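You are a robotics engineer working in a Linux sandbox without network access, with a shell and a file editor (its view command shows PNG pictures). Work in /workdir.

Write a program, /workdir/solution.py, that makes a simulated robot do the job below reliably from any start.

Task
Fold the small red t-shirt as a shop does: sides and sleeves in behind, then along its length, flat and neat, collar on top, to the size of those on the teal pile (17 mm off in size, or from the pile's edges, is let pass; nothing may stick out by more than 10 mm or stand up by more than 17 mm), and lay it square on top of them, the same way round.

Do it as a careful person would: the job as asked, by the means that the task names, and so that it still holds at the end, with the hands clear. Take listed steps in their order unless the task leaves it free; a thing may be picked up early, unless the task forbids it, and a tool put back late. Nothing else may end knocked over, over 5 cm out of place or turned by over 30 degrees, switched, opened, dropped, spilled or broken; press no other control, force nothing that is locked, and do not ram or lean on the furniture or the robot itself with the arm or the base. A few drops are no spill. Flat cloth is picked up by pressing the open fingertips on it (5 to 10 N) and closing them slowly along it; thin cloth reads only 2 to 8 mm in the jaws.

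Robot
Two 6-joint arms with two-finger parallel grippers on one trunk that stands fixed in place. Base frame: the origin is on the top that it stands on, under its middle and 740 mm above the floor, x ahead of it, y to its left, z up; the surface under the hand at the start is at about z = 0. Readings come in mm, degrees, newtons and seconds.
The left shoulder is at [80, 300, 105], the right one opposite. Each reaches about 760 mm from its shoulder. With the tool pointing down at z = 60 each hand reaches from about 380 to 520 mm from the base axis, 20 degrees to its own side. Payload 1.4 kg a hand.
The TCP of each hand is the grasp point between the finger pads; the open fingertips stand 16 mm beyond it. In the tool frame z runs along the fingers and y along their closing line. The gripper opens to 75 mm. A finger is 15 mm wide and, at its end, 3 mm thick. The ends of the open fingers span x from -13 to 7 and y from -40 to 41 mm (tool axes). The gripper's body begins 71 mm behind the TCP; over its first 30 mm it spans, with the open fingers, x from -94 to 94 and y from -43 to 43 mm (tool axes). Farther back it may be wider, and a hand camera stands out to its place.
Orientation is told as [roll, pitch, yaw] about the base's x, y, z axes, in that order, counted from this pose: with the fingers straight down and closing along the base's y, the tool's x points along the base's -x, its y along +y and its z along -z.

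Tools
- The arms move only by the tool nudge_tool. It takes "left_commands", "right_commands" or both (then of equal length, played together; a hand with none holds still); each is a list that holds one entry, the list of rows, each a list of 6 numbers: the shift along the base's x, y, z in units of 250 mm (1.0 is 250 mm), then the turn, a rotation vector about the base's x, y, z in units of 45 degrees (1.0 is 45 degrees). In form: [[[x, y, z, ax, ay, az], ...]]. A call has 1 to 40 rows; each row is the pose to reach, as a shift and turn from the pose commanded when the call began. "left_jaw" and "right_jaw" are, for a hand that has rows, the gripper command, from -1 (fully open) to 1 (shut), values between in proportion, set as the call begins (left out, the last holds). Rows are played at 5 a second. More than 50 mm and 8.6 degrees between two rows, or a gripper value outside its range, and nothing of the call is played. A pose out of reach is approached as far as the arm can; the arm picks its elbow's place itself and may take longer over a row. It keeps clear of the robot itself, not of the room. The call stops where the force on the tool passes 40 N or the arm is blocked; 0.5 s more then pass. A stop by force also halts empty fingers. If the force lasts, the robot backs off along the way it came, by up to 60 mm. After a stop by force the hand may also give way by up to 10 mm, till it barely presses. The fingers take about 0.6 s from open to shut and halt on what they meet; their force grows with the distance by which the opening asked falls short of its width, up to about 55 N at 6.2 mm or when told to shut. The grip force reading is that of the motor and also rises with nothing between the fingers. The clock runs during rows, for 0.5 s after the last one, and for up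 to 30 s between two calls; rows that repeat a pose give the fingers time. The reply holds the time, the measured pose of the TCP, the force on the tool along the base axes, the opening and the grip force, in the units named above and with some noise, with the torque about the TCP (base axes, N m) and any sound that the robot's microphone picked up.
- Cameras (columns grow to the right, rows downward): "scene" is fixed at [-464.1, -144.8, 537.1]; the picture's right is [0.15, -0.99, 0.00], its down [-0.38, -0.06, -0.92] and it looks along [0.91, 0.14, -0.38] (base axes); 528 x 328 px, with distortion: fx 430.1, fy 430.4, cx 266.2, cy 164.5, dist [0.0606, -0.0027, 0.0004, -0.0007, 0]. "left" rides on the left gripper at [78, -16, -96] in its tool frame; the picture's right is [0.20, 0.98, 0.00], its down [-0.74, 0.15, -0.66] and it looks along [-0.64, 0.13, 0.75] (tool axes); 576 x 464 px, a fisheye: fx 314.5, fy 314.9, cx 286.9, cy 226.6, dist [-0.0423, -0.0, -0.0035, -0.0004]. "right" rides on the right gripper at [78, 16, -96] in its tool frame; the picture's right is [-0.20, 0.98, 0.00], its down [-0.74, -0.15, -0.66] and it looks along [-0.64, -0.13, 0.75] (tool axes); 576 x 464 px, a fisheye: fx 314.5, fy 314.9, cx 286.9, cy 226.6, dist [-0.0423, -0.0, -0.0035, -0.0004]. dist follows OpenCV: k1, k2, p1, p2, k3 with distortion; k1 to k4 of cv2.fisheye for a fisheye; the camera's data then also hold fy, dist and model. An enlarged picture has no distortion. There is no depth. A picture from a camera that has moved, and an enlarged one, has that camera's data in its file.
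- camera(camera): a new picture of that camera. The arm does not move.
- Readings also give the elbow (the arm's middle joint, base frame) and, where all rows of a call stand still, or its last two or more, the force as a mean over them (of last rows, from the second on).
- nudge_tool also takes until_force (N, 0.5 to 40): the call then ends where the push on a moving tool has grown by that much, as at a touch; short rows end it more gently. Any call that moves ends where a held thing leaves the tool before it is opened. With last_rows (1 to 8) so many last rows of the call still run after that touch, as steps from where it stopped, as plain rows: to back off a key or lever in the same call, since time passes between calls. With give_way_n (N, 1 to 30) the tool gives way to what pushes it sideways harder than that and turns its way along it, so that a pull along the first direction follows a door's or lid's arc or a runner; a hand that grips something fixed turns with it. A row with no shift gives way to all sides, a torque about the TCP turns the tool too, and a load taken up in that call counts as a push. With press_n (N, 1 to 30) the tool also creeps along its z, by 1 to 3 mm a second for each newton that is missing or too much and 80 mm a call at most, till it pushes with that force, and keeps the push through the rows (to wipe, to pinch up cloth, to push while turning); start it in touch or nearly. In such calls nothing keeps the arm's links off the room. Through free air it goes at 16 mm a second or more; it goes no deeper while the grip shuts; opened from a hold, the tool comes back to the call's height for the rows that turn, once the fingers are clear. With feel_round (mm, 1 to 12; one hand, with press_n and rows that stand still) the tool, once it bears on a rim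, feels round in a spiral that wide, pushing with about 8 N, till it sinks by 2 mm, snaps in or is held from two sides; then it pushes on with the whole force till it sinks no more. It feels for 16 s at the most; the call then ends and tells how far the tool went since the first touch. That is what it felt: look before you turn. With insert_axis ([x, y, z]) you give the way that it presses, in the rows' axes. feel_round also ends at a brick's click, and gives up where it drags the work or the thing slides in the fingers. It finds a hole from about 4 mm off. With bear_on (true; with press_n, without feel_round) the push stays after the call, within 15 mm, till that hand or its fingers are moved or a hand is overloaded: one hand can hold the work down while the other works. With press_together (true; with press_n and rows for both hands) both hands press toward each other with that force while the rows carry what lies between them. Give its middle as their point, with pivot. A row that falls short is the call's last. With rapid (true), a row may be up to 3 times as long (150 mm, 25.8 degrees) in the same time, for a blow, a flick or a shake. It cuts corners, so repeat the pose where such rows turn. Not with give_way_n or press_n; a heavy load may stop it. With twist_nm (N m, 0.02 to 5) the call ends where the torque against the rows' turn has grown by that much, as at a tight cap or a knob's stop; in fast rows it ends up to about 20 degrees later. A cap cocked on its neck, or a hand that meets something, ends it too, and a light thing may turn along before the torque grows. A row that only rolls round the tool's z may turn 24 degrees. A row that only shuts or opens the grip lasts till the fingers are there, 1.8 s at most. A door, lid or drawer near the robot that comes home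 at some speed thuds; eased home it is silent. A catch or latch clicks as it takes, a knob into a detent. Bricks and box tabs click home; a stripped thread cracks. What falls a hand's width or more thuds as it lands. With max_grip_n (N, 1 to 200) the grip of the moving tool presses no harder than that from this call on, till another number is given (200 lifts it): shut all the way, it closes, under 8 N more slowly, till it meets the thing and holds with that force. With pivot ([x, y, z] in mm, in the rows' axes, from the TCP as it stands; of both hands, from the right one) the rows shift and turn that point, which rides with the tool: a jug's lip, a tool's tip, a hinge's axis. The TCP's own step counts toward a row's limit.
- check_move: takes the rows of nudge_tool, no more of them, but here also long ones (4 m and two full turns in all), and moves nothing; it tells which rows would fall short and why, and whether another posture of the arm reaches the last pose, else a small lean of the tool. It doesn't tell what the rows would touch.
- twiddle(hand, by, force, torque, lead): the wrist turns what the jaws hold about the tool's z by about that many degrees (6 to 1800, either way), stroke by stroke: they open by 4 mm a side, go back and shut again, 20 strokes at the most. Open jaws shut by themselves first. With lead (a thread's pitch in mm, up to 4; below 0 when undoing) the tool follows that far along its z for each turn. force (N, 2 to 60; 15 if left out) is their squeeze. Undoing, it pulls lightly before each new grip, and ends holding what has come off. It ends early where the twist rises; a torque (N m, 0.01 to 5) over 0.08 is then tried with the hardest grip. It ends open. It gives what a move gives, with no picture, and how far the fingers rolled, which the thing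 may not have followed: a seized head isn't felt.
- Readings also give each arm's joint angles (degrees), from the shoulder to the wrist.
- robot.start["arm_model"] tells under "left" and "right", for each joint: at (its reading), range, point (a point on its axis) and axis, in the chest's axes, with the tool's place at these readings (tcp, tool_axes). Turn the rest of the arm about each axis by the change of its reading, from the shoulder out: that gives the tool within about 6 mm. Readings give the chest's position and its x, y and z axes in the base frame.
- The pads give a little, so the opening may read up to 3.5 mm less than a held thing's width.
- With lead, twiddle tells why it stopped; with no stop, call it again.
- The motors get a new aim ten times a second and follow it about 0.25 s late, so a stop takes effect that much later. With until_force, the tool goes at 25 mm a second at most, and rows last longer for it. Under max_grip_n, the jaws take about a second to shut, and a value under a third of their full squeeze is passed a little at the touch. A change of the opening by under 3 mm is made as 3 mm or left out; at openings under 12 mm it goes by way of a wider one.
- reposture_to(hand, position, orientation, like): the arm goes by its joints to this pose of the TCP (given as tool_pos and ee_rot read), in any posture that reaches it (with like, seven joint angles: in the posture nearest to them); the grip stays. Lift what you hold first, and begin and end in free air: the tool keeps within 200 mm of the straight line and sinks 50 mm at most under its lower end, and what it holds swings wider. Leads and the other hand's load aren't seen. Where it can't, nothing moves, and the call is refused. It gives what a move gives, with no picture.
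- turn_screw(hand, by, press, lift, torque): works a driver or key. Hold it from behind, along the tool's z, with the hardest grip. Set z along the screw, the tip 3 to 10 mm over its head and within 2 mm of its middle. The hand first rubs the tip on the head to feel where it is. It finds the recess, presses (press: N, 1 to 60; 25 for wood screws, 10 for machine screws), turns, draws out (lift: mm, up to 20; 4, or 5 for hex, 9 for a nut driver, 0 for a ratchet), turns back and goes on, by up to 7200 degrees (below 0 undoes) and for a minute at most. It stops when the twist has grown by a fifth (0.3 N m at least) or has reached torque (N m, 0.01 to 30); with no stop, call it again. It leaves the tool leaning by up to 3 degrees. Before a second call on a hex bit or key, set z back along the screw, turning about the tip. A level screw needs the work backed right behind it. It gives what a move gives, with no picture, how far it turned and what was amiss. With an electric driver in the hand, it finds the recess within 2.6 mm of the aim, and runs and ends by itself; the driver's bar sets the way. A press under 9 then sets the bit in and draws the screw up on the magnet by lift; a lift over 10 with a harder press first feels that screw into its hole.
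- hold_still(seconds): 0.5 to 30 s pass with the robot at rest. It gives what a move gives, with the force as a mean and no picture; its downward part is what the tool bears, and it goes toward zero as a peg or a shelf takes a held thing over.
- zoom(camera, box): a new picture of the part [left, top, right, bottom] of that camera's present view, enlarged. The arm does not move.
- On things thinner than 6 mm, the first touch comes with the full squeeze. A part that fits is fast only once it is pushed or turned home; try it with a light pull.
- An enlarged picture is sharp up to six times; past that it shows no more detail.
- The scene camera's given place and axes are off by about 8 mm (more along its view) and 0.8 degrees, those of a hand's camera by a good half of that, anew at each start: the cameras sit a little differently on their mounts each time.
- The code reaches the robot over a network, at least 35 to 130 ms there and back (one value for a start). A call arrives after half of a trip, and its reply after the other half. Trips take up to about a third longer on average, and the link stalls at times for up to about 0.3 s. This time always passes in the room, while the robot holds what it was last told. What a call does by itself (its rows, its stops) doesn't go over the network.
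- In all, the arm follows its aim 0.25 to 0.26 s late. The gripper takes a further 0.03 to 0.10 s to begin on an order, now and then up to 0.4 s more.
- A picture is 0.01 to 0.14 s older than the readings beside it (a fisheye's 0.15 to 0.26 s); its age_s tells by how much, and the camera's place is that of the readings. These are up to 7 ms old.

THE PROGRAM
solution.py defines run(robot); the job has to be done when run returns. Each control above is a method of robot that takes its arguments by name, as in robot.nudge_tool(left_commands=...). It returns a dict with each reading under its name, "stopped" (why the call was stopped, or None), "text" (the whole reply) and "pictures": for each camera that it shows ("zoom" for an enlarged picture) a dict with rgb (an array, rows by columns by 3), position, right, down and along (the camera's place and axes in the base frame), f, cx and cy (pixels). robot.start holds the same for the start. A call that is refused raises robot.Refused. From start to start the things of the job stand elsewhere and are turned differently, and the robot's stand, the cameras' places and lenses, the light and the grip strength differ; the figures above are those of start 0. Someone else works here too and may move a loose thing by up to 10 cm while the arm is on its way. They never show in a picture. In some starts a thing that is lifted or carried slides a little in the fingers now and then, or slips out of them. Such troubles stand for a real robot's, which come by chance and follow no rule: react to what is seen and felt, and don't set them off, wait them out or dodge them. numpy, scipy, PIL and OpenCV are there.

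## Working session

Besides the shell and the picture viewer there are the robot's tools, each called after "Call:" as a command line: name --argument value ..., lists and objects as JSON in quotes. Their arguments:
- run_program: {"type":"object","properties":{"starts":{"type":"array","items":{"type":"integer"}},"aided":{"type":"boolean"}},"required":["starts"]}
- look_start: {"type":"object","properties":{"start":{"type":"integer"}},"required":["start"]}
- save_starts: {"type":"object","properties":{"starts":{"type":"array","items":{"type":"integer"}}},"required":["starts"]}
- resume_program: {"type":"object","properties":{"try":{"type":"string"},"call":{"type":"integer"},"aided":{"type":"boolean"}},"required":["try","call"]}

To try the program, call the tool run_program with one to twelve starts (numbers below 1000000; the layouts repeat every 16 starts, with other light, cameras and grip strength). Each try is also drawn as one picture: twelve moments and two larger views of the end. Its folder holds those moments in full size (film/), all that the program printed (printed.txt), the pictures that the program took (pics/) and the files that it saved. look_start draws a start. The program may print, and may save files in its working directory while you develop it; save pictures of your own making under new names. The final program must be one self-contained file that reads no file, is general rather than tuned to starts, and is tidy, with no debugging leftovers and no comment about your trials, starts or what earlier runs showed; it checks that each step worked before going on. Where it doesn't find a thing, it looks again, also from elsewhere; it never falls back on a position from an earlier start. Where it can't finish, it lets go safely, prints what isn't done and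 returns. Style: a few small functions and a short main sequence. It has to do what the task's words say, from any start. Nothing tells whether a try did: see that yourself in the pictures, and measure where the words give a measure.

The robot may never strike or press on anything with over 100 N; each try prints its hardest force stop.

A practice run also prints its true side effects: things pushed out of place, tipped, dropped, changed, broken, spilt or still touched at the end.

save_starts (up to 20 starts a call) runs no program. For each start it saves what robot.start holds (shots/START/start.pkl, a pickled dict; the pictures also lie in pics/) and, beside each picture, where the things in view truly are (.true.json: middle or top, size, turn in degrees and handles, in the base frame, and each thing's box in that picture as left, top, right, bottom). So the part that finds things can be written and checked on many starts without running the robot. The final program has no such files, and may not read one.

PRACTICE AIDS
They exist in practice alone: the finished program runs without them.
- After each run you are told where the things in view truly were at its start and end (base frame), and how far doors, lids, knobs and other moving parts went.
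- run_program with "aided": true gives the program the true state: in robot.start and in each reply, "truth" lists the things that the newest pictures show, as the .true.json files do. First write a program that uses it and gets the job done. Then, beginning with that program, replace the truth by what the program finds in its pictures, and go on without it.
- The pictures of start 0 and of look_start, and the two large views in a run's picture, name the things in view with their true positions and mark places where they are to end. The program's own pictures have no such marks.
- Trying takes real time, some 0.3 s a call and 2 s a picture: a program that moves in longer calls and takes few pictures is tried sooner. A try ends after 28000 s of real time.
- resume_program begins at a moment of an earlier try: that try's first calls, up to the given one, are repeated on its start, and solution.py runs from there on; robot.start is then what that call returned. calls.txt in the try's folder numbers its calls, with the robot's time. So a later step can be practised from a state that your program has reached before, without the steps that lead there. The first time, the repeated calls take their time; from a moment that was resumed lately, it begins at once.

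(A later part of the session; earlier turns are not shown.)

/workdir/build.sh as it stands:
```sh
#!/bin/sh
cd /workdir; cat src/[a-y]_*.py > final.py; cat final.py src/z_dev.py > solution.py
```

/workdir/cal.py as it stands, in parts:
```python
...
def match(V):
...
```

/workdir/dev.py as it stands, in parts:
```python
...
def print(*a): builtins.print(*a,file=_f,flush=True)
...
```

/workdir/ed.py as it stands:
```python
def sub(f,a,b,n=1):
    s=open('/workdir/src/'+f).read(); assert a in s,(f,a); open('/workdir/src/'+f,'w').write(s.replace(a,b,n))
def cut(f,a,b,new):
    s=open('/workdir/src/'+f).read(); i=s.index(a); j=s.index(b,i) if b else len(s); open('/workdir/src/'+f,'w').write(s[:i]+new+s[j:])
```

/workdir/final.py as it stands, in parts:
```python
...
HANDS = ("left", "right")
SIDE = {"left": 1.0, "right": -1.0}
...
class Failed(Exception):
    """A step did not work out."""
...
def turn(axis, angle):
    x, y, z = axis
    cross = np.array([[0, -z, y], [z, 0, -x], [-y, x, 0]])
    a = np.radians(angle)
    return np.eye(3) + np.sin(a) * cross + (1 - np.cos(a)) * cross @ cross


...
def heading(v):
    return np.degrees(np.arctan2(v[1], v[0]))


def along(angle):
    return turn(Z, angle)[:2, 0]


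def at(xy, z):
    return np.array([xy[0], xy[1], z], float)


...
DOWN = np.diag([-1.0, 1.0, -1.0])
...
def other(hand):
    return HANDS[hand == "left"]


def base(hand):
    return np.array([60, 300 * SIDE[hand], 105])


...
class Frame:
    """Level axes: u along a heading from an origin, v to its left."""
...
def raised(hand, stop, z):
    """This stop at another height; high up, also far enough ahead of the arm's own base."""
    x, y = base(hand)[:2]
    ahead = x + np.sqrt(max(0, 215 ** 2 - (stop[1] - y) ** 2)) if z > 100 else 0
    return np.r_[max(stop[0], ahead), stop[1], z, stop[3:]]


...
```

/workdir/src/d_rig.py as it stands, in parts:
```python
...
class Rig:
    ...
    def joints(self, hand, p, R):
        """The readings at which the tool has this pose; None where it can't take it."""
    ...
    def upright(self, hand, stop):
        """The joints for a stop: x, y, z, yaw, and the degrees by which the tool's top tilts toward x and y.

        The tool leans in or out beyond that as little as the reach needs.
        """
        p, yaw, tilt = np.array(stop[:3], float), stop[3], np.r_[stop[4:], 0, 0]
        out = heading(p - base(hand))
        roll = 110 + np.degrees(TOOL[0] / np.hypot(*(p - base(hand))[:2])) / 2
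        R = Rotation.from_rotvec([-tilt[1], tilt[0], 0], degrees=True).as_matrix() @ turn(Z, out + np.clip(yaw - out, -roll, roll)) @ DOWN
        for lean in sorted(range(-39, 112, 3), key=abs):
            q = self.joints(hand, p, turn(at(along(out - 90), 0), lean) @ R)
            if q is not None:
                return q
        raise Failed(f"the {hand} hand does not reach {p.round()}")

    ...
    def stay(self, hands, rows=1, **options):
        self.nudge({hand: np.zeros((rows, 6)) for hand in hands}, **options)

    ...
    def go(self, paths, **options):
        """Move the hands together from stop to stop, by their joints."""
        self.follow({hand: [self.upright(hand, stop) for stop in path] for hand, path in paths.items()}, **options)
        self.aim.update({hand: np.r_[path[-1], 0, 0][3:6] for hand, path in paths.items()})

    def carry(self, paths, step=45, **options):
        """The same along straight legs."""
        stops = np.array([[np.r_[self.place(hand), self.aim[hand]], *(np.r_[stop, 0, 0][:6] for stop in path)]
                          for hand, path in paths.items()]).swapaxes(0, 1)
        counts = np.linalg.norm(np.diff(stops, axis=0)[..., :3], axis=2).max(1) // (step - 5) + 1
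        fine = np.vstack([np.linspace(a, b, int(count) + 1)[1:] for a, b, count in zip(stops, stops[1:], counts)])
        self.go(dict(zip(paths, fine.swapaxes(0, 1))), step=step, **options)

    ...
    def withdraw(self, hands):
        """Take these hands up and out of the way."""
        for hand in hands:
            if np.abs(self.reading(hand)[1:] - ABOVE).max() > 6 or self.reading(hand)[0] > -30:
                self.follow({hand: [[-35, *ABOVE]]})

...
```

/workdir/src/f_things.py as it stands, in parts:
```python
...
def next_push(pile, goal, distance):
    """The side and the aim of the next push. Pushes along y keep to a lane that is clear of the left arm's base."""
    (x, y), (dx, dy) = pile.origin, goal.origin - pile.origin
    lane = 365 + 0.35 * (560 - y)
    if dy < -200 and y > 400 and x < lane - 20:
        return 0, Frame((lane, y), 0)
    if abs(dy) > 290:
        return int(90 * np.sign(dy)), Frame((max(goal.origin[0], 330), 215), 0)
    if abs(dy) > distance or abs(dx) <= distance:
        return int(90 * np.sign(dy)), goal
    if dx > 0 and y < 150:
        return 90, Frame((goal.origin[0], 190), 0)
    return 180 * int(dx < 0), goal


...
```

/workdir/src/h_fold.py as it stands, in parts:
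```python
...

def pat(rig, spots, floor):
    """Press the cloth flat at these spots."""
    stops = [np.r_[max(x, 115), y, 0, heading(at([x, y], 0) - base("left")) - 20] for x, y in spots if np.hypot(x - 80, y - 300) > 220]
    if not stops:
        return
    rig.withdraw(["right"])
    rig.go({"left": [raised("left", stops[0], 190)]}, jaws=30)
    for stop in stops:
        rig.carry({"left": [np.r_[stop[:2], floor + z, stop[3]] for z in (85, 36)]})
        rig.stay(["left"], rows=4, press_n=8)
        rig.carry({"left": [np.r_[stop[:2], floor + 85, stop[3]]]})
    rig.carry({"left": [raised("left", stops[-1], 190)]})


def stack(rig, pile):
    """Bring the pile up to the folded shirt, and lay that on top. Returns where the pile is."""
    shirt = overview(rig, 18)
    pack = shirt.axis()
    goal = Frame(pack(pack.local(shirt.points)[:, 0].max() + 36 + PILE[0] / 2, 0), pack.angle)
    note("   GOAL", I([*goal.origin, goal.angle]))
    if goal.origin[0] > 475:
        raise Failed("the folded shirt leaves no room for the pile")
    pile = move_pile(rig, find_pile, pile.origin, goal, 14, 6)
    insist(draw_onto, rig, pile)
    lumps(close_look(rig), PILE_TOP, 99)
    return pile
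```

```bash
cd /workdir; cat > /tmp/e1.py <<'EOF'
from ed import *
cut("f_things.py", "    if abs(dy) > 290:", "    if dx > 0 and y < 150", '''    if abs(dy) > distance or abs(dx) <= distance:
        early = abs(dy) > 290
        stage = max(x + dx, min(x, 330)), y + dy - early * (150 if dy > 0 else -215)
        return int(90 * np.sign(dy)), Frame(stage, 0 if early else goal.angle)
''')
cut("d_rig.py", "        R = Rotation.from_rotvec([-tilt[1]", "        raise Failed(f\"the {hand} hand does not reach {p", '''        tilted = Rotation.from_rotvec([-tilt[1], tilt[0], 0], degrees=True).as_matrix()
        for lean in sorted(range(-39, 112, 3), key=abs):
            for most in roll, roll - 8:
                R = turn(at(along(out - 90), 0), lean) @ tilted @ turn(Z, out + np.clip(yaw - out, -most, most)) @ DOWN
                q = self.joints(hand, p, R)
                if q is not None:
                    return q
''')
cut("h_fold.py", "def pat(", "def stack(", '''def pat(rig, spots, floor):
    """Press the cloth flat at these spots."""
    for hand in HANDS:
        stops = [np.r_[max(x, 115), y, 0, heading(at([x, y], 0) - base(hand)) - 20 * SIDE[hand]] for x, y in spots
                 if HANDS[bool(y < 0)] == hand and np.hypot(x - 80, y - 300) > 220]
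        if not stops:
            continue
        rig.withdraw([other(hand)])
        rig.go({hand: [raised(hand, stops[0], 190)]}, jaws=30)
        for stop in stops:
            rig.carry({hand: [np.r_[stop[:2], floor + z, stop[3]] for z in (85, 36)]})
            rig.stay([hand], rows=4, press_n=8)
            rig.carry({hand: [np.r_[stop[:2], floor + 85, stop[3]]]})
        rig.carry({hand: [raised(hand, stops[-1], 190)]})


''')
EOF
PYTHONPATH=. python3 /tmp/e1.py; ./build.sh; for l in 0 1 2 3 4 5 6 7 8 9 10 11 12 13 14 15; do echo -n "L$l "; PILE=1 python3 dry3.py 8 $l | grep -v "pole" | cut -c1-130 | sed 's/  !!push//; s/ back / b/; s/ side / s/; s/ [-0-9,]* ->/>/' | head -9 | tr '\n' ';' | sed 's/b1[0-9],1[67] s[0-9];/;/g'; echo; done; python3 dry3.py 8 3 | grep -v push | cut -c1-150 | head
```

```text
L0  0> 347,586,16 ; -90> 447,212,0 b5,16 s14; -90> 446,0,0 ; 90> 408,190,0 ; 90> 363,416,0 ; 90> 331,563,21 ; 180> 261,551,21 b-13,5 s9; 90> 258,565,21 ;
L1  90> 332,455,-15 ; 0> 400,455,-3 ; -90> 441,217,0 ; -90> 446,0,0 ; 90> 408,190,0 ; 90> 403,383,-19 ; 180> 297,398,-19 b-6,16 s10; -90> 294,380,-19 ;
L2  0> 371,531,0 ; -90> 434,215,0 b3,17 s12; -90> 446,0,0 ; 90> 408,190,0 ; 90> 370,382,0 ; 90> 330,529,11 ; 180> 255,529,11 b-6,11 s9;
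L3  0> 402,454,-8 ; -90> 432,221,0 b8,17 s9; -90> 446,0,0 ; 90> 408,190,0 ; 90> 376,457,-8 ;
L4  0> 364,530,0 ; -90> 427,215,0 b5,17 s10; -90> 446,0,0 ; 90> 408,190,0 ; 90> 370,382,0 ; 90> 361,535,-16 ; 180> 237,545,-16 b3,16 s12;
L5  0> 376,529,0 ; -90> 439,215,0 b3,17 s12; -90> 446,0,0 ; 90> 408,190,0 ; 90> 371,379,0 ; 90> 343,530,-2 ; 180> 317,529,-2 b-2,6 s11;
L6  -90> 447,215,0 b-2,16 s20; -90> 446,0,0 ; 90> 408,190,0 ; 90> 366,467,0 ; 90> 366,618,10 ;
L7  0> 386,485,0 ; -90> 440,215,0 ; -90> 446,0,0 ; 90> 408,190,0 ; 90> 380,334,0 ; 90> 365,486,-11 ; 180> 240,486,-11 b-2,16 s11;
L8  0> 342,611,0 ; -90> 421,215,0 b-9,17 s16; -90> 446,0,0 ; 90> 408,190,0 ; 90> 354,462,0 ; 90> 330,610,12 ; 180> 235,609,12 b-15,7 s17;
L9  0> 380,481,-12 ; -90> 404,230,0 b4,16 s9; -90> 446,0,0 ; 90> 408,190,0 ; 90> 378,342,0 ; 90> 371,495,-17 ; 180> 296,503,-17 b2,16 s11;
L10  -90> 410,221,0 b7,17 s8; -90> 446,0,0 ; 90> 408,190,0 ; 90> 376,353,0 ; 90> 366,503,-3 ;
L11  0> 365,559,0 ; -90> 434,215,0 b0,17 s13; -90> 446,0,0 ; 90> 408,190,0 ; 90> 365,409,0 ; 90> 330,558,4 ; 180> 282,559,4 b-5,9 s12;
L12  0> 374,483,-6 ; -90> 413,221,0 b7,17 s8; -90> 446,0,0 ; 90> 408,190,0 ; 90> 378,345,0 ; 90> 371,498,-18 ; 180> 251,512,-18 b2,16 s11; -90> 249,496,-18 b8,13 s3;
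L13  0> 392,481,0 ; -90> 446,215,0 ; -90> 446,0,0 ; 90> 408,190,0 ; 90> 380,331,0 ; 90> 356,482,-4 ;
L14  0> 384,488,-18 ; -90> 393,244,0 b1,16 s9; -90> 442,0,0 ; 90> 404,190,0 ; 90> 373,345,0 ; 90> 365,498,-17 ; 180> 345,500,-17 b2,9 s11;
L15  -90> 395,235,0 b-11,16 s14; -90> 442,0,0 ; 90> 404,190,0 ; 90> 363,433,0 ; 90> 363,583,-8 ;
```

Call:
run_program --starts '[44,45,46,47,48,49,50,51,52,53,54,55]' --aided true

```text
start 44: the program ran to its end; ended at 118 s after 76 calls; force stops 1, the hardest at 40 N; side effects: fiesta tee is still touched; picture: runs/032_start44/film.png
truly, at the start (base frame, mm): small red t-shirt middle [346.0, -98.0, 43.0], its own corners (two of the hem, then the upper outer ends) [[362.0, -66.0, 8.0], [359.0, -126.0, 7.0], [382.0, -186.0, 7.0], [299.0, -53.0, 7.0]], the middle of its top edge [344.0, -131.0, 59.0], 16% lying open; shallow washing basket middle [350.0, -107.0, 28.0], turned 97.0 degrees; folded teal t-shirt middle [245.0, 495.0, 31.0], turned 63.0 degrees; folded teal t-shirt middle [252.0, 497.0, 10.0], turned 60.0 degrees
truly, at the end (base frame, mm): small red t-shirt middle [220.0, -277.0, 38.0], its own corners (two of the hem, then the upper outer ends) [[244.0, -242.0, 8.0], [232.0, -301.0, 7.0], [244.0, -363.0, 7.0], [184.0, -219.0, 7.0]], the middle of its top edge [210.0, -315.0, 35.0], 18% lying open; shallow washing basket middle [227.0, -281.0, 28.0], turned 88.0 degrees; folded teal t-shirt middle [245.0, 495.0, 31.0], turned 63.0 degrees; folded teal t-shirt middle [252.0, 497.0, 10.0], turned 60.0 degrees
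EXC Failed('stopped in row 2 (right hand): the force on the tool passed its limit at 40 N (the readings

start 45: the program ran to its end; ended at 520 s after 292 calls; force stops 0; side effects: fiesta tee is still touched; picture: runs/032_start45/film.png
truly, at the start (base frame, mm): small red t-shirt middle [347.0, -228.0, 43.0], its own corners (two of the hem, then the upper outer ends) [[378.0, -211.0, 8.0], [343.0, -259.0, 7.0], [329.0, -322.0, 7.0], [333.0, -165.0, 7.0]], the middle of its top edge [328.0, -256.0, 59.0], 17% lying open; shallow washing basket middle [346.0, -239.0, 28.0], turned 63.0 degrees; folded teal t-shirt middle [342.0, 481.0, 31.0], turned 84.0 degrees; folded teal t-shirt middle [344.0, 495.0, 10.0], turned 82.0 degrees
truly, at the end (base frame, mm): small red t-shirt middle [286.0, -8.0, 8.0], its own corners (two of the hem, then the upper outer ends) [[76.0, -20.0, 7.0], [75.0, 12.0, 12.0], [381.0, 14.0, 10.0], [384.0, 11.0, 31.0]], the middle of its top edge [490.0, -7.0, 2.0], 53% lying open; shallow washing basket middle [210.0, -336.0, 28.0], turned 89.0 degrees
EXC Failed('the left arm stopped short of [205. 148. 170.]')

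start 46: the program ran to its end; ended at 388 s after 230 calls; force stops 0; side effects: fiesta tee is still touched; picture: runs/032_start46/film.png
truly, at the start (base frame, mm): small red t-shirt middle [306.0, -117.0, 43.0], its own corners (two of the hem, then the upper outer ends) [[322.0, -85.0, 8.0], [320.0, -144.0, 7.0], [344.0, -204.0, 7.0], [258.0, -73.0, 7.0]], the middle of its top edge [305.0, -150.0, 59.0], 17% lying open; shallow washing basket middle [311.0, -126.0, 28.0], turned 98.0 degrees; folded teal t-shirt middle [344.0, 495.0, 31.0], turned 65.0 degrees; folded teal t-shirt middle [351.0, 497.0, 10.0], turned 62.0 degrees
truly, at the end (base frame, mm): small red t-shirt middle [371.0, -2.0, 9.0], its own corners (two of the hem, then the upper outer ends) [[168.0, 9.0, 13.0], [173.0, 19.0, 16.0], [490.0, -16.0, 15.0], [460.0, 6.0, 24.0]], the middle of its top edge [571.0, -13.0, 2.0], 48% lying open; shallow washing basket middle [245.0, -327.0, 28.0], turned 91.0 degrees
EXC Failed('the left arm stopped short of [78. 47. 42.]')

start 47: the program ran to its end; ended at 507 s after 268 calls; force stops 2, the hardest at 46 N; side effects: none; picture: runs/032_start47/film.png
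truly, at the start (base frame, mm): small red t-shirt middle [385.0, -186.0, 43.0], its own corners (two of the hem, then the upper outer ends) [[389.0, -151.0, 8.0], [407.0, -208.0, 7.0], [450.0, -255.0, 7.0], [325.0, -161.0, 7.0]], the middle of its top edge [395.0, -218.0, 59.0], 17% lying open; shallow washing basket middle [393.0, -193.0, 28.0], turned 118.0 degrees; folded teal t-shirt middle [363.0, 583.0, 31.0], turned 78.0 degrees; folded teal t-shirt middle [366.0, 594.0, 10.0], turned 75.0 degrees
truly, at the end (base frame, mm): small red t-shirt middle [221.0, -28.0, 9.0], its own corners (two of the hem, then the upper outer ends) [[299.0, -205.0, 36.0], [420.0, 15.0, 4.0], [158.0, 206.0, 23.0], [148.0, -157.0, 11.0]], the middle of its top edge [284.0, 15.0, 6.0], 56% lying open; shallow washing basket middle [233.0, -324.0, 28.0], turned 88.0 degrees
EXC Failed('the shirt would not lie flat')

start 48: the program ran to its end; ended at 296 s after 164 calls; force stops 0; side effects: none; picture: runs/032_start48/film.png
truly, at the start (base frame, mm): small red t-shirt middle [280.0, -151.0, 43.0], its own corners (two of the hem, then the upper outer ends) [[295.0, -118.0, 8.0], [293.0, -178.0, 7.0], [319.0, -238.0, 7.0], [232.0, -107.0, 7.0]], the middle of its top edge [279.0, -184.0, 59.0], 17% lying open; shallow washing basket middle [285.0, -160.0, 28.0], turned 98.0 degrees; folded teal t-shirt middle [255.0, 566.0, 31.0], turned 121.0 degrees; folded teal t-shirt middle [253.0, 577.0, 10.0], turned 118.0 degrees
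truly, at the end (base frame, mm): small red t-shirt middle [259.0, 3.0, 14.0], its own corners (two of the hem, then the upper outer ends) [[155.0, -239.0, 2.0], [393.0, -64.0, 2.0], [144.0, 188.0, 4.0], [342.0, -27.0, 20.0]], the middle of its top edge [305.0, 147.0, 2.0], 33% lying open; shallow washing basket middle [218.0, -353.0, 28.0], turned 96.0 degrees; folded teal t-shirt middle [255.0, 566.0, 31.0], turned 121.0 degrees; folded teal t-shirt middle [253.0, 577.0, 10.0], turned 118.0 degrees
EXC Failed('the right hand does not reach [ 141. -172.  117.]')

start 49: the program ran to its end; ended at 290 s after 154 calls; force stops 0; side effects: tee pile was pushed out of place; tee basket is still touched; picture: runs/032_start49/film.png
truly, at the start (base frame, mm): small red t-shirt middle [274.0, -257.0, 43.0], its own corners (two of the hem, then the upper outer ends) [[289.0, -225.0, 8.0], [288.0, -284.0, 7.0], [314.0, -344.0, 7.0], [226.0, -214.0, 7.0]], the middle of its top edge [274.0, -291.0, 59.0], 16% lying open; folded teal t-shirt middle [290.0, 379.0, 31.0], turned 61.0 degrees; shallow washing basket middle [279.0, -267.0, 28.0], turned 99.0 degrees; folded teal t-shirt middle [297.0, 381.0, 10.0], turned 59.0 degrees
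truly, at the end (base frame, mm): small red t-shirt middle [331.0, 30.0, 8.0], its own corners (two of the hem, then the upper outer ends) [[557.0, -63.0, -39.0], [470.0, 231.0, 11.0], [186.0, 203.0, 9.0], [258.0, -118.0, 71.0]], the middle of its top edge [321.0, 30.0, 6.0], 67% lying open; shallow washing basket middle [252.0, -275.0, 44.0], turned 135.0 degrees; folded teal t-shirt middle [324.0, 456.0, 10.0], turned 73.0 degrees; folded teal t-shirt middle [325.0, 463.0, 31.0], turned 77.0 degrees
EXC Failed('the right arm stopped short of [ 229. -138.  172.]')

start 50: the program ran to its end; ended at 529 s after 285 calls; force stops 0; side effects: none; picture: runs/032_start50/film.png
truly, at the start (base frame, mm): small red t-shirt middle [303.0, -112.0, 43.0], its own corners (two of the hem, then the upper outer ends) [[319.0, -81.0, 8.0], [315.0, -140.0, 7.0], [339.0, -201.0, 7.0], [256.0, -67.0, 7.0]], the middle of its top edge [301.0, -146.0, 59.0], 16% lying open; shallow washing basket middle [307.0, -122.0, 28.0], turned 96.0 degrees; folded teal t-shirt middle [254.0, 532.0, 31.0], turned 107.0 degrees; folded teal t-shirt middle [252.0, 536.0, 10.0], turned 104.0 degrees
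truly, at the end (base frame, mm): small red t-shirt middle [222.0, -14.0, 9.0], its own corners (two of the hem, then the upper outer ends) [[360.0, -195.0, 11.0], [422.0, 96.0, 11.0], [117.0, 223.0, 17.0], [116.0, -205.0, 1.0]], the middle of its top edge [230.0, 5.0, 6.0], 57% lying open; shallow washing basket middle [220.0, -338.0, 28.0], turned 93.0 degrees; folded teal t-shirt middle [254.0, 532.0, 31.0], turned 107.0 degrees; folded teal t-shirt middle [252.0, 536.0, 10.0], turned 104.0 degrees
EXC Failed('the shirt would not lie flat')

start 51: the program ran to its end; ended at 599 s after 350 calls; force stops 1, the hardest at 40 N; side effects: tee pile was pushed out of place; picture: runs/032_start51/film.png
truly, at the start (base frame, mm): small red t-shirt middle [306.0, -200.0, 43.0], its own corners (two of the hem, then the upper outer ends) [[335.0, -179.0, 8.0], [305.0, -231.0, 7.0], [299.0, -295.0, 7.0], [285.0, -138.0, 7.0]], the middle of its top edge [290.0, -229.0, 59.0], 17% lying open; shallow washing basket middle [306.0, -211.0, 28.0], turned 70.0 degrees; folded teal t-shirt middle [376.0, 454.0, 31.0], turned 78.0 degrees; folded teal t-shirt middle [379.0, 466.0, 10.0], turned 76.0 degrees
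truly, at the end (base frame, mm): small red t-shirt middle [175.0, 3.0, 12.0], its own corners (two of the hem, then the upper outer ends) [[103.0, -10.0, 11.0], [106.0, 21.0, 8.0], [132.0, -3.0, 24.0], [152.0, -18.0, 18.0]], the middle of its top edge [56.0, -3.0, 2.0], 28% lying open; folded teal t-shirt middle [398.0, 401.0, 10.0], turned 82.0 degrees; folded teal t-shirt middle [412.0, 392.0, 31.0], turned 86.0 degrees; shallow washing basket middle [231.0, -329.0, 28.0], turned 90.0 degrees
EXC Failed('stopped in row 7 (left hand): the force on the tool passed its limit at 40 N (the readings a

start 52: the program ran to its end; ended at 445 s after 235 calls; force stops 0; side effects: tee basket is still touched; picture: runs/032_start52/film.png
truly, at the start (base frame, mm): small red t-shirt middle [298.0, -172.0, 43.0], its own corners (two of the hem, then the upper outer ends) [[300.0, -136.0, 8.0], [321.0, -192.0, 7.0], [368.0, -238.0, 7.0], [237.0, -150.0, 7.0]], the middle of its top edge [311.0, -203.0, 59.0], 16% lying open; shallow washing basket middle [307.0, -179.0, 28.0], turned 121.0 degrees; folded teal t-shirt middle [213.0, 532.0, 31.0], turned 66.0 degrees; folded teal t-shirt middle [219.0, 534.0, 10.0], turned 63.0 degrees
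truly, at the end (base frame, mm): small red t-shirt middle [359.0, -16.0, 10.0], its own corners (two of the hem, then the upper outer ends) [[146.0, 145.0, 11.0], [454.0, 208.0, 10.0], [596.0, -78.0, -27.0], [240.0, -117.0, 7.0]], the middle of its top edge [430.0, -104.0, 13.0], 78% lying open; shallow washing basket middle [232.0, -234.0, 28.0], turned 119.0 degrees
EXC Failed('the right arm stopped short of [ 217. -154.  169.]')

start 53: the program ran to its end; ended at 700 s after 416 calls; force stops 1, the hardest at 40 N; side effects: tee pile was pushed out of place; picture: runs/032_start53/film.png
truly, at the start (base frame, mm): small red t-shirt middle [365.0, -115.0, 42.0], its own corners (two of the hem, then the upper outer ends) [[370.0, -79.0, 8.0], [387.0, -137.0, 7.0], [428.0, -186.0, 7.0], [306.0, -87.0, 7.0]], the middle of its top edge [375.0, -147.0, 59.0], 16% lying open; shallow washing basket middle [373.0, -122.0, 28.0], turned 116.0 degrees; folded teal t-shirt middle [317.0, 529.0, 31.0], turned 87.0 degrees; folded teal t-shirt middle [319.0, 540.0, 10.0], turned 85.0 degrees
truly, at the end (base frame, mm): small red t-shirt middle [181.0, 4.0, 12.0], its own corners (two of the hem, then the upper outer ends) [[104.0, -14.0, 10.0], [118.0, 50.0, 10.0], [153.0, -1.0, 6.0], [199.0, -82.0, 8.0]], the middle of its top edge [55.0, -4.0, 2.0], 32% lying open; folded teal t-shirt middle [375.0, 489.0, 10.0], turned 91.0 degrees; folded teal t-shirt middle [394.0, 488.0, 31.0], turned 94.0 degrees; shallow washing basket middle [230.0, -330.0, 28.0], turned 91.0 degrees
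EXC Failed('stopped in row 6 (left hand): the force on the tool passed its limit at 40 N (the readings a

start 54: the program ran to its end; ended at 560 s after 286 calls; force stops 1, the hardest at 40 N; side effects: none; picture: runs/032_start54/film.png
truly, at the start (base frame, mm): small red t-shirt middle [339.0, -100.0, 43.0], its own corners (two of the hem, then the upper outer ends) [[369.0, -81.0, 8.0], [337.0, -131.0, 7.0], [328.0, -195.0, 7.0], [321.0, -38.0, 7.0]], the middle of its top edge [322.0, -129.0, 59.0], 16% lying open; shallow washing basket middle [339.0, -111.0, 28.0], turned 67.0 degrees; folded teal t-shirt middle [366.0, 617.0, 31.0], turned 105.0 degrees; folded teal t-shirt middle [363.0, 619.0, 10.0], turned 103.0 degrees
truly, at the end (base frame, mm): small red t-shirt middle [417.0, 109.0, 33.0], its own corners (two of the hem, then the upper outer ends) [[321.0, 83.0, 8.0], [479.0, 125.0, 23.0], [432.0, 55.0, 1.0], [455.0, -49.0, 1.0]], the middle of its top edge [375.0, 21.0, 2.0], 22% lying open; shallow washing basket middle [313.0, 253.0, 29.0], turned 140.0 degrees; folded teal t-shirt middle [366.0, 617.0, 31.0], turned 105.0 degrees; folded teal t-shirt middle [363.0, 619.0, 10.0], turned 103.0 degrees
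EXC Failed('the shirt would not lie flat')

start 55: the program ran to its end; ended at 582 s after 357 calls; force stops 0; side effects: tee pile was pushed out of place; tee pile is still touched; picture: runs/032_start55/film.png
truly, at the start (base frame, mm): small red t-shirt middle [333.0, -99.0, 43.0], its own corners (two of the hem, then the upper outer ends) [[338.0, -63.0, 8.0], [355.0, -120.0, 7.0], [398.0, -169.0, 7.0], [274.0, -72.0, 7.0]], the middle of its top edge [344.0, -130.0, 59.0], 17% lying open; shallow washing basket middle [341.0, -106.0, 28.0], turned 116.0 degrees; folded teal t-shirt middle [229.0, 484.0, 31.0], turned 73.0 degrees; folded teal t-shirt middle [234.0, 491.0, 10.0], turned 70.0 degrees
truly, at the end (base frame, mm): small red t-shirt middle [182.0, -2.0, 13.0], its own corners (two of the hem, then the upper outer ends) [[111.0, -17.0, 5.0], [104.0, 8.0, 13.0], [209.0, 12.0, 5.0], [172.0, -21.0, 5.0]], the middle of its top edge [62.0, 13.0, 2.0], 28% lying open; folded teal t-shirt middle [312.0, 496.0, 10.0], turned 80.0 degrees; folded teal t-shirt middle [336.0, 486.0, 31.0], turned 84.0 degrees; shallow washing basket middle [231.0, -326.0, 28.0], turned 91.0 degrees
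EXC Failed('the left arm stopped short of [272. 465.  22.]')
```

```bash
cd /workdir; cat lg.sh; ./lg.sh 032 'FIT|TAUT|FAILED|MISSED|EXC' | cut -c1-130 | sed 's/   FIT//; s/   TAUT/T/' | awk '/^(==|runs|[0-9]+:)/{printf "\n%s ",$0; next}{printf "%s; ",$0}' | cut -c1-1100
```

```text
#!/bin/sh
cat runs/$1*/log.txt | cut -c1-200 | sed 's/real [0-9/]* //' | awk '$1=="truth"{if($0!=p)print; p=$0; next}{print}' | grep -E "${2:-.}"
   MISSED; EXC Failed('stopped in row 2 (right hand): the force on the tool passed its limit at 40 N (the readings are from after the stop); ;    MISSED;    MISSED;  drawn out 0.3 None False 52708; T 479 499;  by tips 0.22 320,61,-156 False 68956; T 311 334;  by hem 0.32 274,-182,73 False 129244; T 525 548;  by tips 0.25 None False 86152; T 478 501;  by tips 0.34 435,24,-169 False 100128; T 286 303;  by hem 0.81 131,13,-3 False 142264; EXC Failed('the left arm stopped short of [205. 148. 170.]') ['run:1167', 'run:1107', 'fold_sides:1016', 'insist:682', 'draw_in:10;  drawn out 0.25 None True 61840; T 507 528;  by tips 0.17 None False 66520; T 514 532;  by tips 0.36 441,9,-172 False 97588; T 291 308;  by hem 0.86 135,17,-5 False 140088; EXC Failed('the left arm stopped short of [78. 47. 42.]') ['run:1167', 'run:1107', 'fold_sides:1016', 'insist:682', 'draw_in:1007';  drawn out 0.21 None False 47440; T 527 548;  by tips 0.19 None False 74964; T 483 504;  by tips 0.33 406,59,-161 False 93832; T 282 301;  by hem 0.81 127,9,-2 False 141728; T 289 310;  by hem 0.37 None False 115532;  drawn
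```

```bash
cd /workdir; cat > sm.py <<'EOF'
"""sm.py RUN [regex]: one line a start"""
import sys,glob,re
pat=sys.argv[2] if len(sys.argv)>2 else 'FIT|TAUT|FAILED|MISSED'
for d in sorted(glob.glob(f'runs/{sys.argv[1]}*'),key=lambda d:int(d.split('start')[1])):
    out=[]; n=0; t=''
    for l in open(d+'/log.txt'):
        if l[0]=='#': n=l.split()[0]; t=l.split()[3].split('/')[1]
        if re.match(r'\s*(%s)'%pat,l):
            l=l.strip().replace('FIT ',f'{n} ').replace('TAUT ','T').replace(' False','').replace(' None','').replace('drawn out','out').replace('by ','')
            l=re.sub(r' (\d{2,3})\d{3}$',r' a\1',l); out.append(l[:int(sys.argv[3]) if len(sys.argv)>3 else 75])
    print(d.split('start')[1],f'[{int(t)//60}m]','; '.join(out))
EOF
python3 sm.py 032
```

```text
44 [8m] MISSED
45 [51m] MISSED; MISSED; #116 out 0.3 a52; T479 499; #134 tips 0.22 320,61,-156 a68; T311 334; #156 hem 0.32 274,-182,73 a129; T525 548; #174 tips 0.25 a86; T478 501; #191 tips 0.34 435,24,-169 a100; T286 303; #212 hem 0.81 131,13,-3 a142
46 [37m] #92 out 0.25 True a61; T507 528; #111 tips 0.17 a66; T514 532; #130 tips 0.36 441,9,-172 a97; T291 308; #152 hem 0.86 135,17,-5 a140
47 [51m] #92 out 0.21 a47; T527 548; #112 tips 0.19 a74; T483 504; #131 tips 0.33 406,59,-161 a93; T282 301; #152 hem 0.81 127,9,-2 a141; T289 310; #173 hem 0.37 a115; #188 out 0.3 a54; T410 431; #205 tips 0.33 350,-103,157 a85; MISSED; #217 tips 0.33 349,-103,158 a86; MISSED; #229 tips 0.32 351,-103,158 a85; MISSED; FAILED the fingers keep missing the cloth; #243 stuck 0.34 349,-105,157 a84; FAILED stopped in row 2 (right hand): the force on the tool passed its limi; #251 stuck 0.33 347,-108,156 a84; MISSED; #261 stuck 0.33 347,-107,156 a84; FAILED stopped in row 2 (right hand): the force on the tool passed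 its limi
48 [28m] MISSED; MISSED; #116 out 0.24 a55; MISSED; #127 out 0.24 a54; T457 476; #146 tips 0.21 277,-135,129 a80; T561 583; FAILED the right hand does not reach [ 141. -172.  117.]
49 [29m] #101 out 0.16 a39; T467 490; #120 tips 0.18 302,139,-135 a74; MISSED; #130 tips 0.17 306,133,-137 a75; T481 499; FAILED the right arm stopped short of [ 170. -135.   33.]
50 [55m] MISSED; #104 out 0.25 True a64; T529 550; #122 tips 0.23 a69; T430 449; #139 tips 0.32 441,45,-171 a102; T303 320; #161 hem 0.61 143,-3,-4 a130; T299 320; #182 hem 0.66 139,-15,3 a133; T308 328; #203 hem 0.63 135,-7,5 a127; T298 316; #224 hem 0.54 135,-3,4 a125; #239 out 0.22 a44; T490 512; #257 tips 0.24 a84; MISSED; #269 tips 0.25 a84; T470 491
51 [54m] #91 out 0.3 a50; T475 493; #110 tips 0.2 a75; T440 460; #130 tips 0.42 448,22,-174 True a105; T294 312; #151 hem 0.85 131,-7,3 a138
52 [52m] #79 out 0.32 a48; T403 427; #95 tips 0.26 a111; MISSED; #105 tips 0.27 a111; T467 485; #126 tips 0.24 True a100; T492 511; #143 tips 0.36 452,33,-169 a98; T291 313; #164 hem 0.81 131,5,4 True a136; #178 out 0.29 a53; T426 448; #195 tips 0.27 350,-16,165 True a78; T287 310; #216 hem 0.52 143,1,5 a121; T301 320; FAILED the right arm stopped short of [ 158. -152.   30.]
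53 [67m] #92 out 0.23 a51; T542 561; #111 tips 0.19 a71; T398 421; #127 tips 0.27 a70; T477 500; #146 tips 0.18 a47; T434 454; #166 tips 0.31 380,55,-153 a80; T292 307; #188 hem 0.75 135,21,-6 a139; T272 293; #209 hem 0.75 155,-3,3 a135; T284 305; #230 hem 0.86 147,5,2 a140
54 [61m] #91 out 0.23 a42; T519 542; #109 tips 0.17 324,117,-136 a66; T492 514; #135 hem 0.33 472,-13,165 True a94; T281 301; #156 hem 0.49 135,5,-4 a120; MISSED; #168 hem 0.43 a117; MISSED; #179 hem 0.44 a117; T498 521; #196 tips 0.28 a64; #211 out 0.22 a53; T534 553; FAILED stopped in row 28 (right hand): the force on the tool passed its lim; #237 out 0.13 a13; FAILED the arms would meet; #240 stuck 0.14 a15; #255 out 0.19 a36; MISSED; #265 out 0.2 a34; MISSED; #275 out 0.19 a34; MISSED; FAILED the fingers keep missing the cloth
55 [55m] #92 out 0.29 a54; T425 448; #108 tips 0.25 a97; T428 448; #125 tips 0.33 460,22,-177 True a108; T291 313; #146 hem 0.75 143,13,0 a137; T276 298; #167 hem 0.7 155,5,0 a133; T281 300; #188 hem 0.79 151,9,-2 a136
```

```bash
cd /workdir; for s in 44 45 48 50 46; do echo S$s; grep -E "take_out/pinch|TEXT" runs/032_start$s/log.txt | grep -v let_go | head -12 | cut -c1-200 | sed 's/real [0-9/]* //; s/insist.take_out.pinch.pinch//; s/t=[0-9]* //' | awk 'NR>1' | grep -v "n=2[0-9]\|n=1[0-9]"; done; python3 story.py 032 'take_out' 225 44 45 48 50 46 51 52 53
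```

```text
S44
#64  n=2 | r 243,-341,54 2,31,-103 F-3,-1,18 w39.8 g0 
#65 /press n=4 | r 243,-341,54 3,31,-103 F-2,2,13 w39.8 g0 
#66  n=1 | r 246,-342,54 4,32,-103 F1,1,9 w0.8 g1 
#76  n=2 | r 247,-339,53 1,29,-103 F0,0,1 w39.8 g0 stopped in row 2 (right hand): the force on the tool passed its limit at 40 N (the readings are from aft
   TEXT ['stopped in row 2 (right hand): the force on the tool passed its limit at 40 N (the readings are from after the stop); the commanded pose is now the measured one']
S45
#64  n=2 | r 244,-340,55 0,32,-101 F-4,-2,19 w39.5 g0 
#65 /press n=4 | r 243,-340,55 0,33,-101 F-2,3,12 w39.7 g0 
#66  n=1 | r 246,-340,56 1,33,-101 F1,1,9 w0.0 g40 
#76  n=2 | r 250,-337,54 -1,32,-100 F-2,-3,18 w39.7 g0 
#77 /press n=4 | r 250,-338,55 -1,33,-101 F-3,2,12 w39.9 g0 
#78  n=1 | r 258,-339,55 1,34,-100 F4,2,8 w0.0 g40 
#88  n=2 | r 254,-336,51 0,31,-96 F-5,-1,17 w39.6 g0 
#89 /press n=4 | r 254,-337,52 -1,32,-96 F-3,1,12 w39.8 g0 
#90  n=1 | r 256,-336,52 0,33,-97 F-1,0,9 w4.8 g15 
S48
#64  n=2 | r 245,-344,54 -1,26,-100 F-3,1,12 w39.4 g0 
#65 /press n=4 | r 245,-345,55 -1,27,-100 F-2,2,12 w39.4 g0 
#66  n=1 | r 253,-347,55 0,27,-100 F1,2,9 w0.0 g37 
#76  n=2 | r 251,-345,53 0,26,-99 F-3,-1,17 w39.8 g0 
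#77 /press n=4 | r 250,-345,54 0,26,-99 F-1,2,11 w39.8 g0 
#78  n=1 | r 255,-347,54 1,27,-99 F1,2,10 w0.0 g43 
#88  n=2 | r 252,-348,33 1,-22,78 F1,0,2 w40.1 g0 
#89 /press n=4 | r 254,-346,29 1,-22,78 F-1,0,5 w39.8 g0 
#90 /press n=4 | r 254,-346,28 1,-22,78 F-1,-2,8 w39.8 g0 
S50
#64  n=2 | r 240,-344,55 4,31,-100 F-5,-2,21 w39.8 g0 
#65 /press n=4 | r 240,-345,56 4,31,-100 F-1,2,12 w40.0 g0 
#66  n=1 | r 242,-346,57 4,32,-100 F0,2,8 w0.0 g46 
#76  n=2 | r 249,-343,53 3,30,-97 F-2,-2,17 w39.8 g0 
#77 /press n=4 | r 248,-343,53 4,31,-97 F-2,2,13 w39.8 g0 
#78  n=1 | r 251,-344,54 4,31,-97 F0,0,8 w2.0 g17 
   TEXT ["right hand out of reach, approached as far as the arm can: row 1 (row 1: the arm would meet the robot's body; short by 13.0 mm and 1.0 degrees)"]
S46
#64  n=2 | r 245,-347,53 6,23,-96 F-4,-2,19 w39.4 g0 
#65 /press n=4 | r 244,-347,54 6,23,-96 F0,2,11 w39.4 g0 
#66  n=1 | r 245,-346,54 6,24,-96 F0,2,9 w2.0 g54 
   TEXT ['left hand out of reach, approached as far as the arm can: row 1 (row 1: the arm would meet the other arm; short by 12.0 mm and 4.0 degrees)', 'right hand out of reach, approached as far as t
```

```bash
cd /workdir; cat story.py
```

```text
"""story.py RUN FILTER size start...: one row of top views per start (FILTER: regex on where)"""
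from rec import *
import re
def story(d,pat,sz,scenes=False,close=False,view=((350,10),(600,600))):
    R=load(d); ims=[]; i=0; name=d.split('start')[1]
    while i<len(R):
        r=R[i]; i+=1
        if 'where' not in r: continue
        ok=re.search(pat,r['where'])
        if 'scene' in r and scenes and ok:
            im=scene(r); im=cv2.resize(im[:,100:428],(sz,sz)); cv2.putText(im,str(r['n']),(2,12),0,.45,(255,255,0)); ims.append(im)
        elif 'close' in r and close and ok:
            im=cv2.resize(cv2.imdecode(r['close'],1)[90:390,138:438],(sz,sz)); cv2.putText(im,f"{name}:{r['n']} {r['hand'][0]} {r['tag']}",(2,12),0,.45,(255,255,0)); ims.append(im)
        elif 'pic' in r and 'calib' not in r['where'] and 'basket' not in r['where']:
            g=[r]
            while i<len(R) and 'pic' in R[i] and R[i]['where']==r['where'] and (R[i]['n']==g[-1]['n']+1 or 'pile' in r['where']): g.append(R[i]); i+=1
            if not ok: continue
            c,size,z=*view,5
            if 'take_out' in r['where']: c,size,z=(232,-330),(320,320),12
            if 'pile' in r['where']: c,size,z=np.load('v/piles.npy')[int(name)%16][:2],(420,420),45
            im,px=top([photo(x) for x in g],z=z,centre=c,size=size,step=size[0]/sz); marks(im,px,r['truth'] or g[-1]['truth'])
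            j=i
            if j<len(R) and 'grips' in R[j]:
                for h,(spot,yaw) in R[j]['grips'].items():
                    cv2.line(im,px(spot-18*G['along'](yaw+90)),px(spot+18*G['along'](yaw+90)),(0,255,0) if h=='left' else (0,200,255),2)
            cv2.putText(im,f"{name}:{r['n']}",(2,12),0,.45,(0,0,0)); ims.append(im)
    return ims
if __name__=='__main__':
    run,pat,sz=sys.argv[1:4]; o=os.environ.get('O','')
    S=[story(sorted(glob.glob(f'runs/{run}_*start{s}'))[-1],pat,int(sz),'s' in o,'c' in o) for s in sys.argv[4:]]; n=min(max(map(len,S)),1800//int(sz))
    vis.tile([x for s in S for x in s+[np.zeros((9,9,3),np.uint8)]*(-len(s)%n)],n,os.environ.get('F','v/a.png'))
```

```bash
cd /workdir; python3 - <<'EOF'
from PIL import Image
a=Image.open('runs/032_start44/film.png'); w,h=a.size; b=Image.open('v/a.png'); b=b.resize((b.width*400//b.height,400)) if b.height>400 else b
im=Image.new('RGB',(1280,400)); im.paste(a.crop((0,600,1280,1000)),(0,0)); im.save('v/b.png')
EOF
```

```text
(no output)
```

View /workdir/v/b.png

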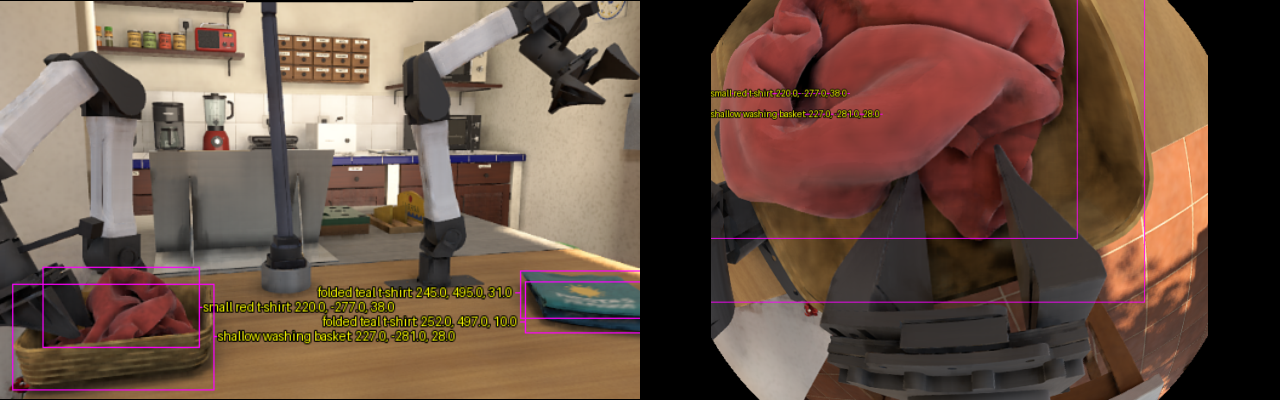

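```bash
cd /workdir; for r in 017 027 032; do for d in runs/${r}_start*; do grep -E "take_out[a-z/_]*pinch n=1 " $d/log.txt | sed 's/.*| r //' | awk '{printf "%s %s %s | ", $1,$2,$4}'; done; echo; echo; done; grep -n "def take_out" -A16 old/src017/g_*.py | head -30
```

```text
241,-399,58 0,27,-98 w1.6 | 248,-233,60 -2,23,69 w0.0 | 243,-406,50 4,29,-100 w2.4 | 244,-392,33 -1,23,-90 w4.4 | 242,-399,32 2,26,-107 w3.8 | 247,-389,35 3,25,-81 w6.7 | 247,-405,52 -1,27,-106 w2.7 | 242,-401,30 3,25,-96 w5.1 | 249,-391,48 -1,30,-102 w2.5 | 242,-397,30 3,25,-99 w5.0 | 240,-402,28 1,23,-105 w5.1 | 234,-408,28 4,23,-106 w2.6 | 

247,-359,60 0,28,-101 w0.0 | 252,-358,58 1,28,-100 w0.0 | 262,-357,57 1,28,-101 w0.0 | 249,-362,62 9,25,-97 w0.0 | 249,-362,60 9,25,-95 w0.0 | 260,-366,59 10,24,-99 w0.0 | 245,-360,61 3,33,-101 w0.0 | 249,-363,61 4,32,-101 w0.0 | 252,-360,58 4,32,-102 w1.6 | 245,-364,61 2,26,-102 w0.0 | 243,-361,59 3,26,-102 w0.0 | 250,-355,56 2,27,-99 w1.6 | 243,-363,63 4,30,-107 w0.0 | 244,-365,62 4,31,-108 w0.0 | 240,-362,60 3,30,-105 w0.0 | 248,-362,62 6,29,-100 w0.0 | 245,-355,58 4,30,-91 w0.0 | 258,-354,57 6,29,-94 w0.0 | 248,-355,59 -1,30,-106 w0.0 | 248,-348,57 -2,30,-105 w0.0 | 261,-346,55 -1,30,-104 w1.1 | 244,-361,60 6,30,-100 w0.0 | 255,-366,59 6,28,-99 w0.0 | 257,-363,57 6,29,-98 w1.5 | 250,-355,59 -1,31,-103 w0.0 | 256,-352,57 -2,32,-100 w0.0 | 266,-350,56 -1,31,-103 w1.5 | 244,-360,61 4,29,-98 w0.0 | 249,-360,60 6,29,-101 w0.0 | 255,-355,57 5,29,-100 w2.0 | 243,-362,62 2,28,-105 w0.0 | 244,-364,60 5,28,-104 w0.0 | 252,-367,59 6,27,-106 w0.0 | 248,-362,57 5,27,-102 w1.0 | 

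246,-342,54 4,32,-103 w0.8 | 246,-340,56 1,33,-101 w0.0 | 258,-339,55 1,34,-100 w0.0 | 256,-336,52 0,33,-97 w4.8 | 245,-346,54 6,24,-96 w2.0 | 242,-341,54 4,27,-100 w2.2 | 253,-347,55 0,27,-100 w0.0 | 255,-347,54 1,27,-99 w0.0 | 263,-347,28 -2,-22,80 w4.8 | 256,-343,27 -10,-23,85 w5.0 | 242,-346,57 4,32,-100 w0.0 | 251,-344,54 4,31,-97 w2.0 | 250,-347,26 -3,-22,77 w5.0 | 241,-339,55 2,29,-100 w2.1 | 243,-340,54 5,29,-94 w2.7 | 254,-347,28 2,-24,72 w5.1 | 249,-347,55 7,28,-99 w1.7 | 
grep: old/src017/g_*.py: No such file or directory
```

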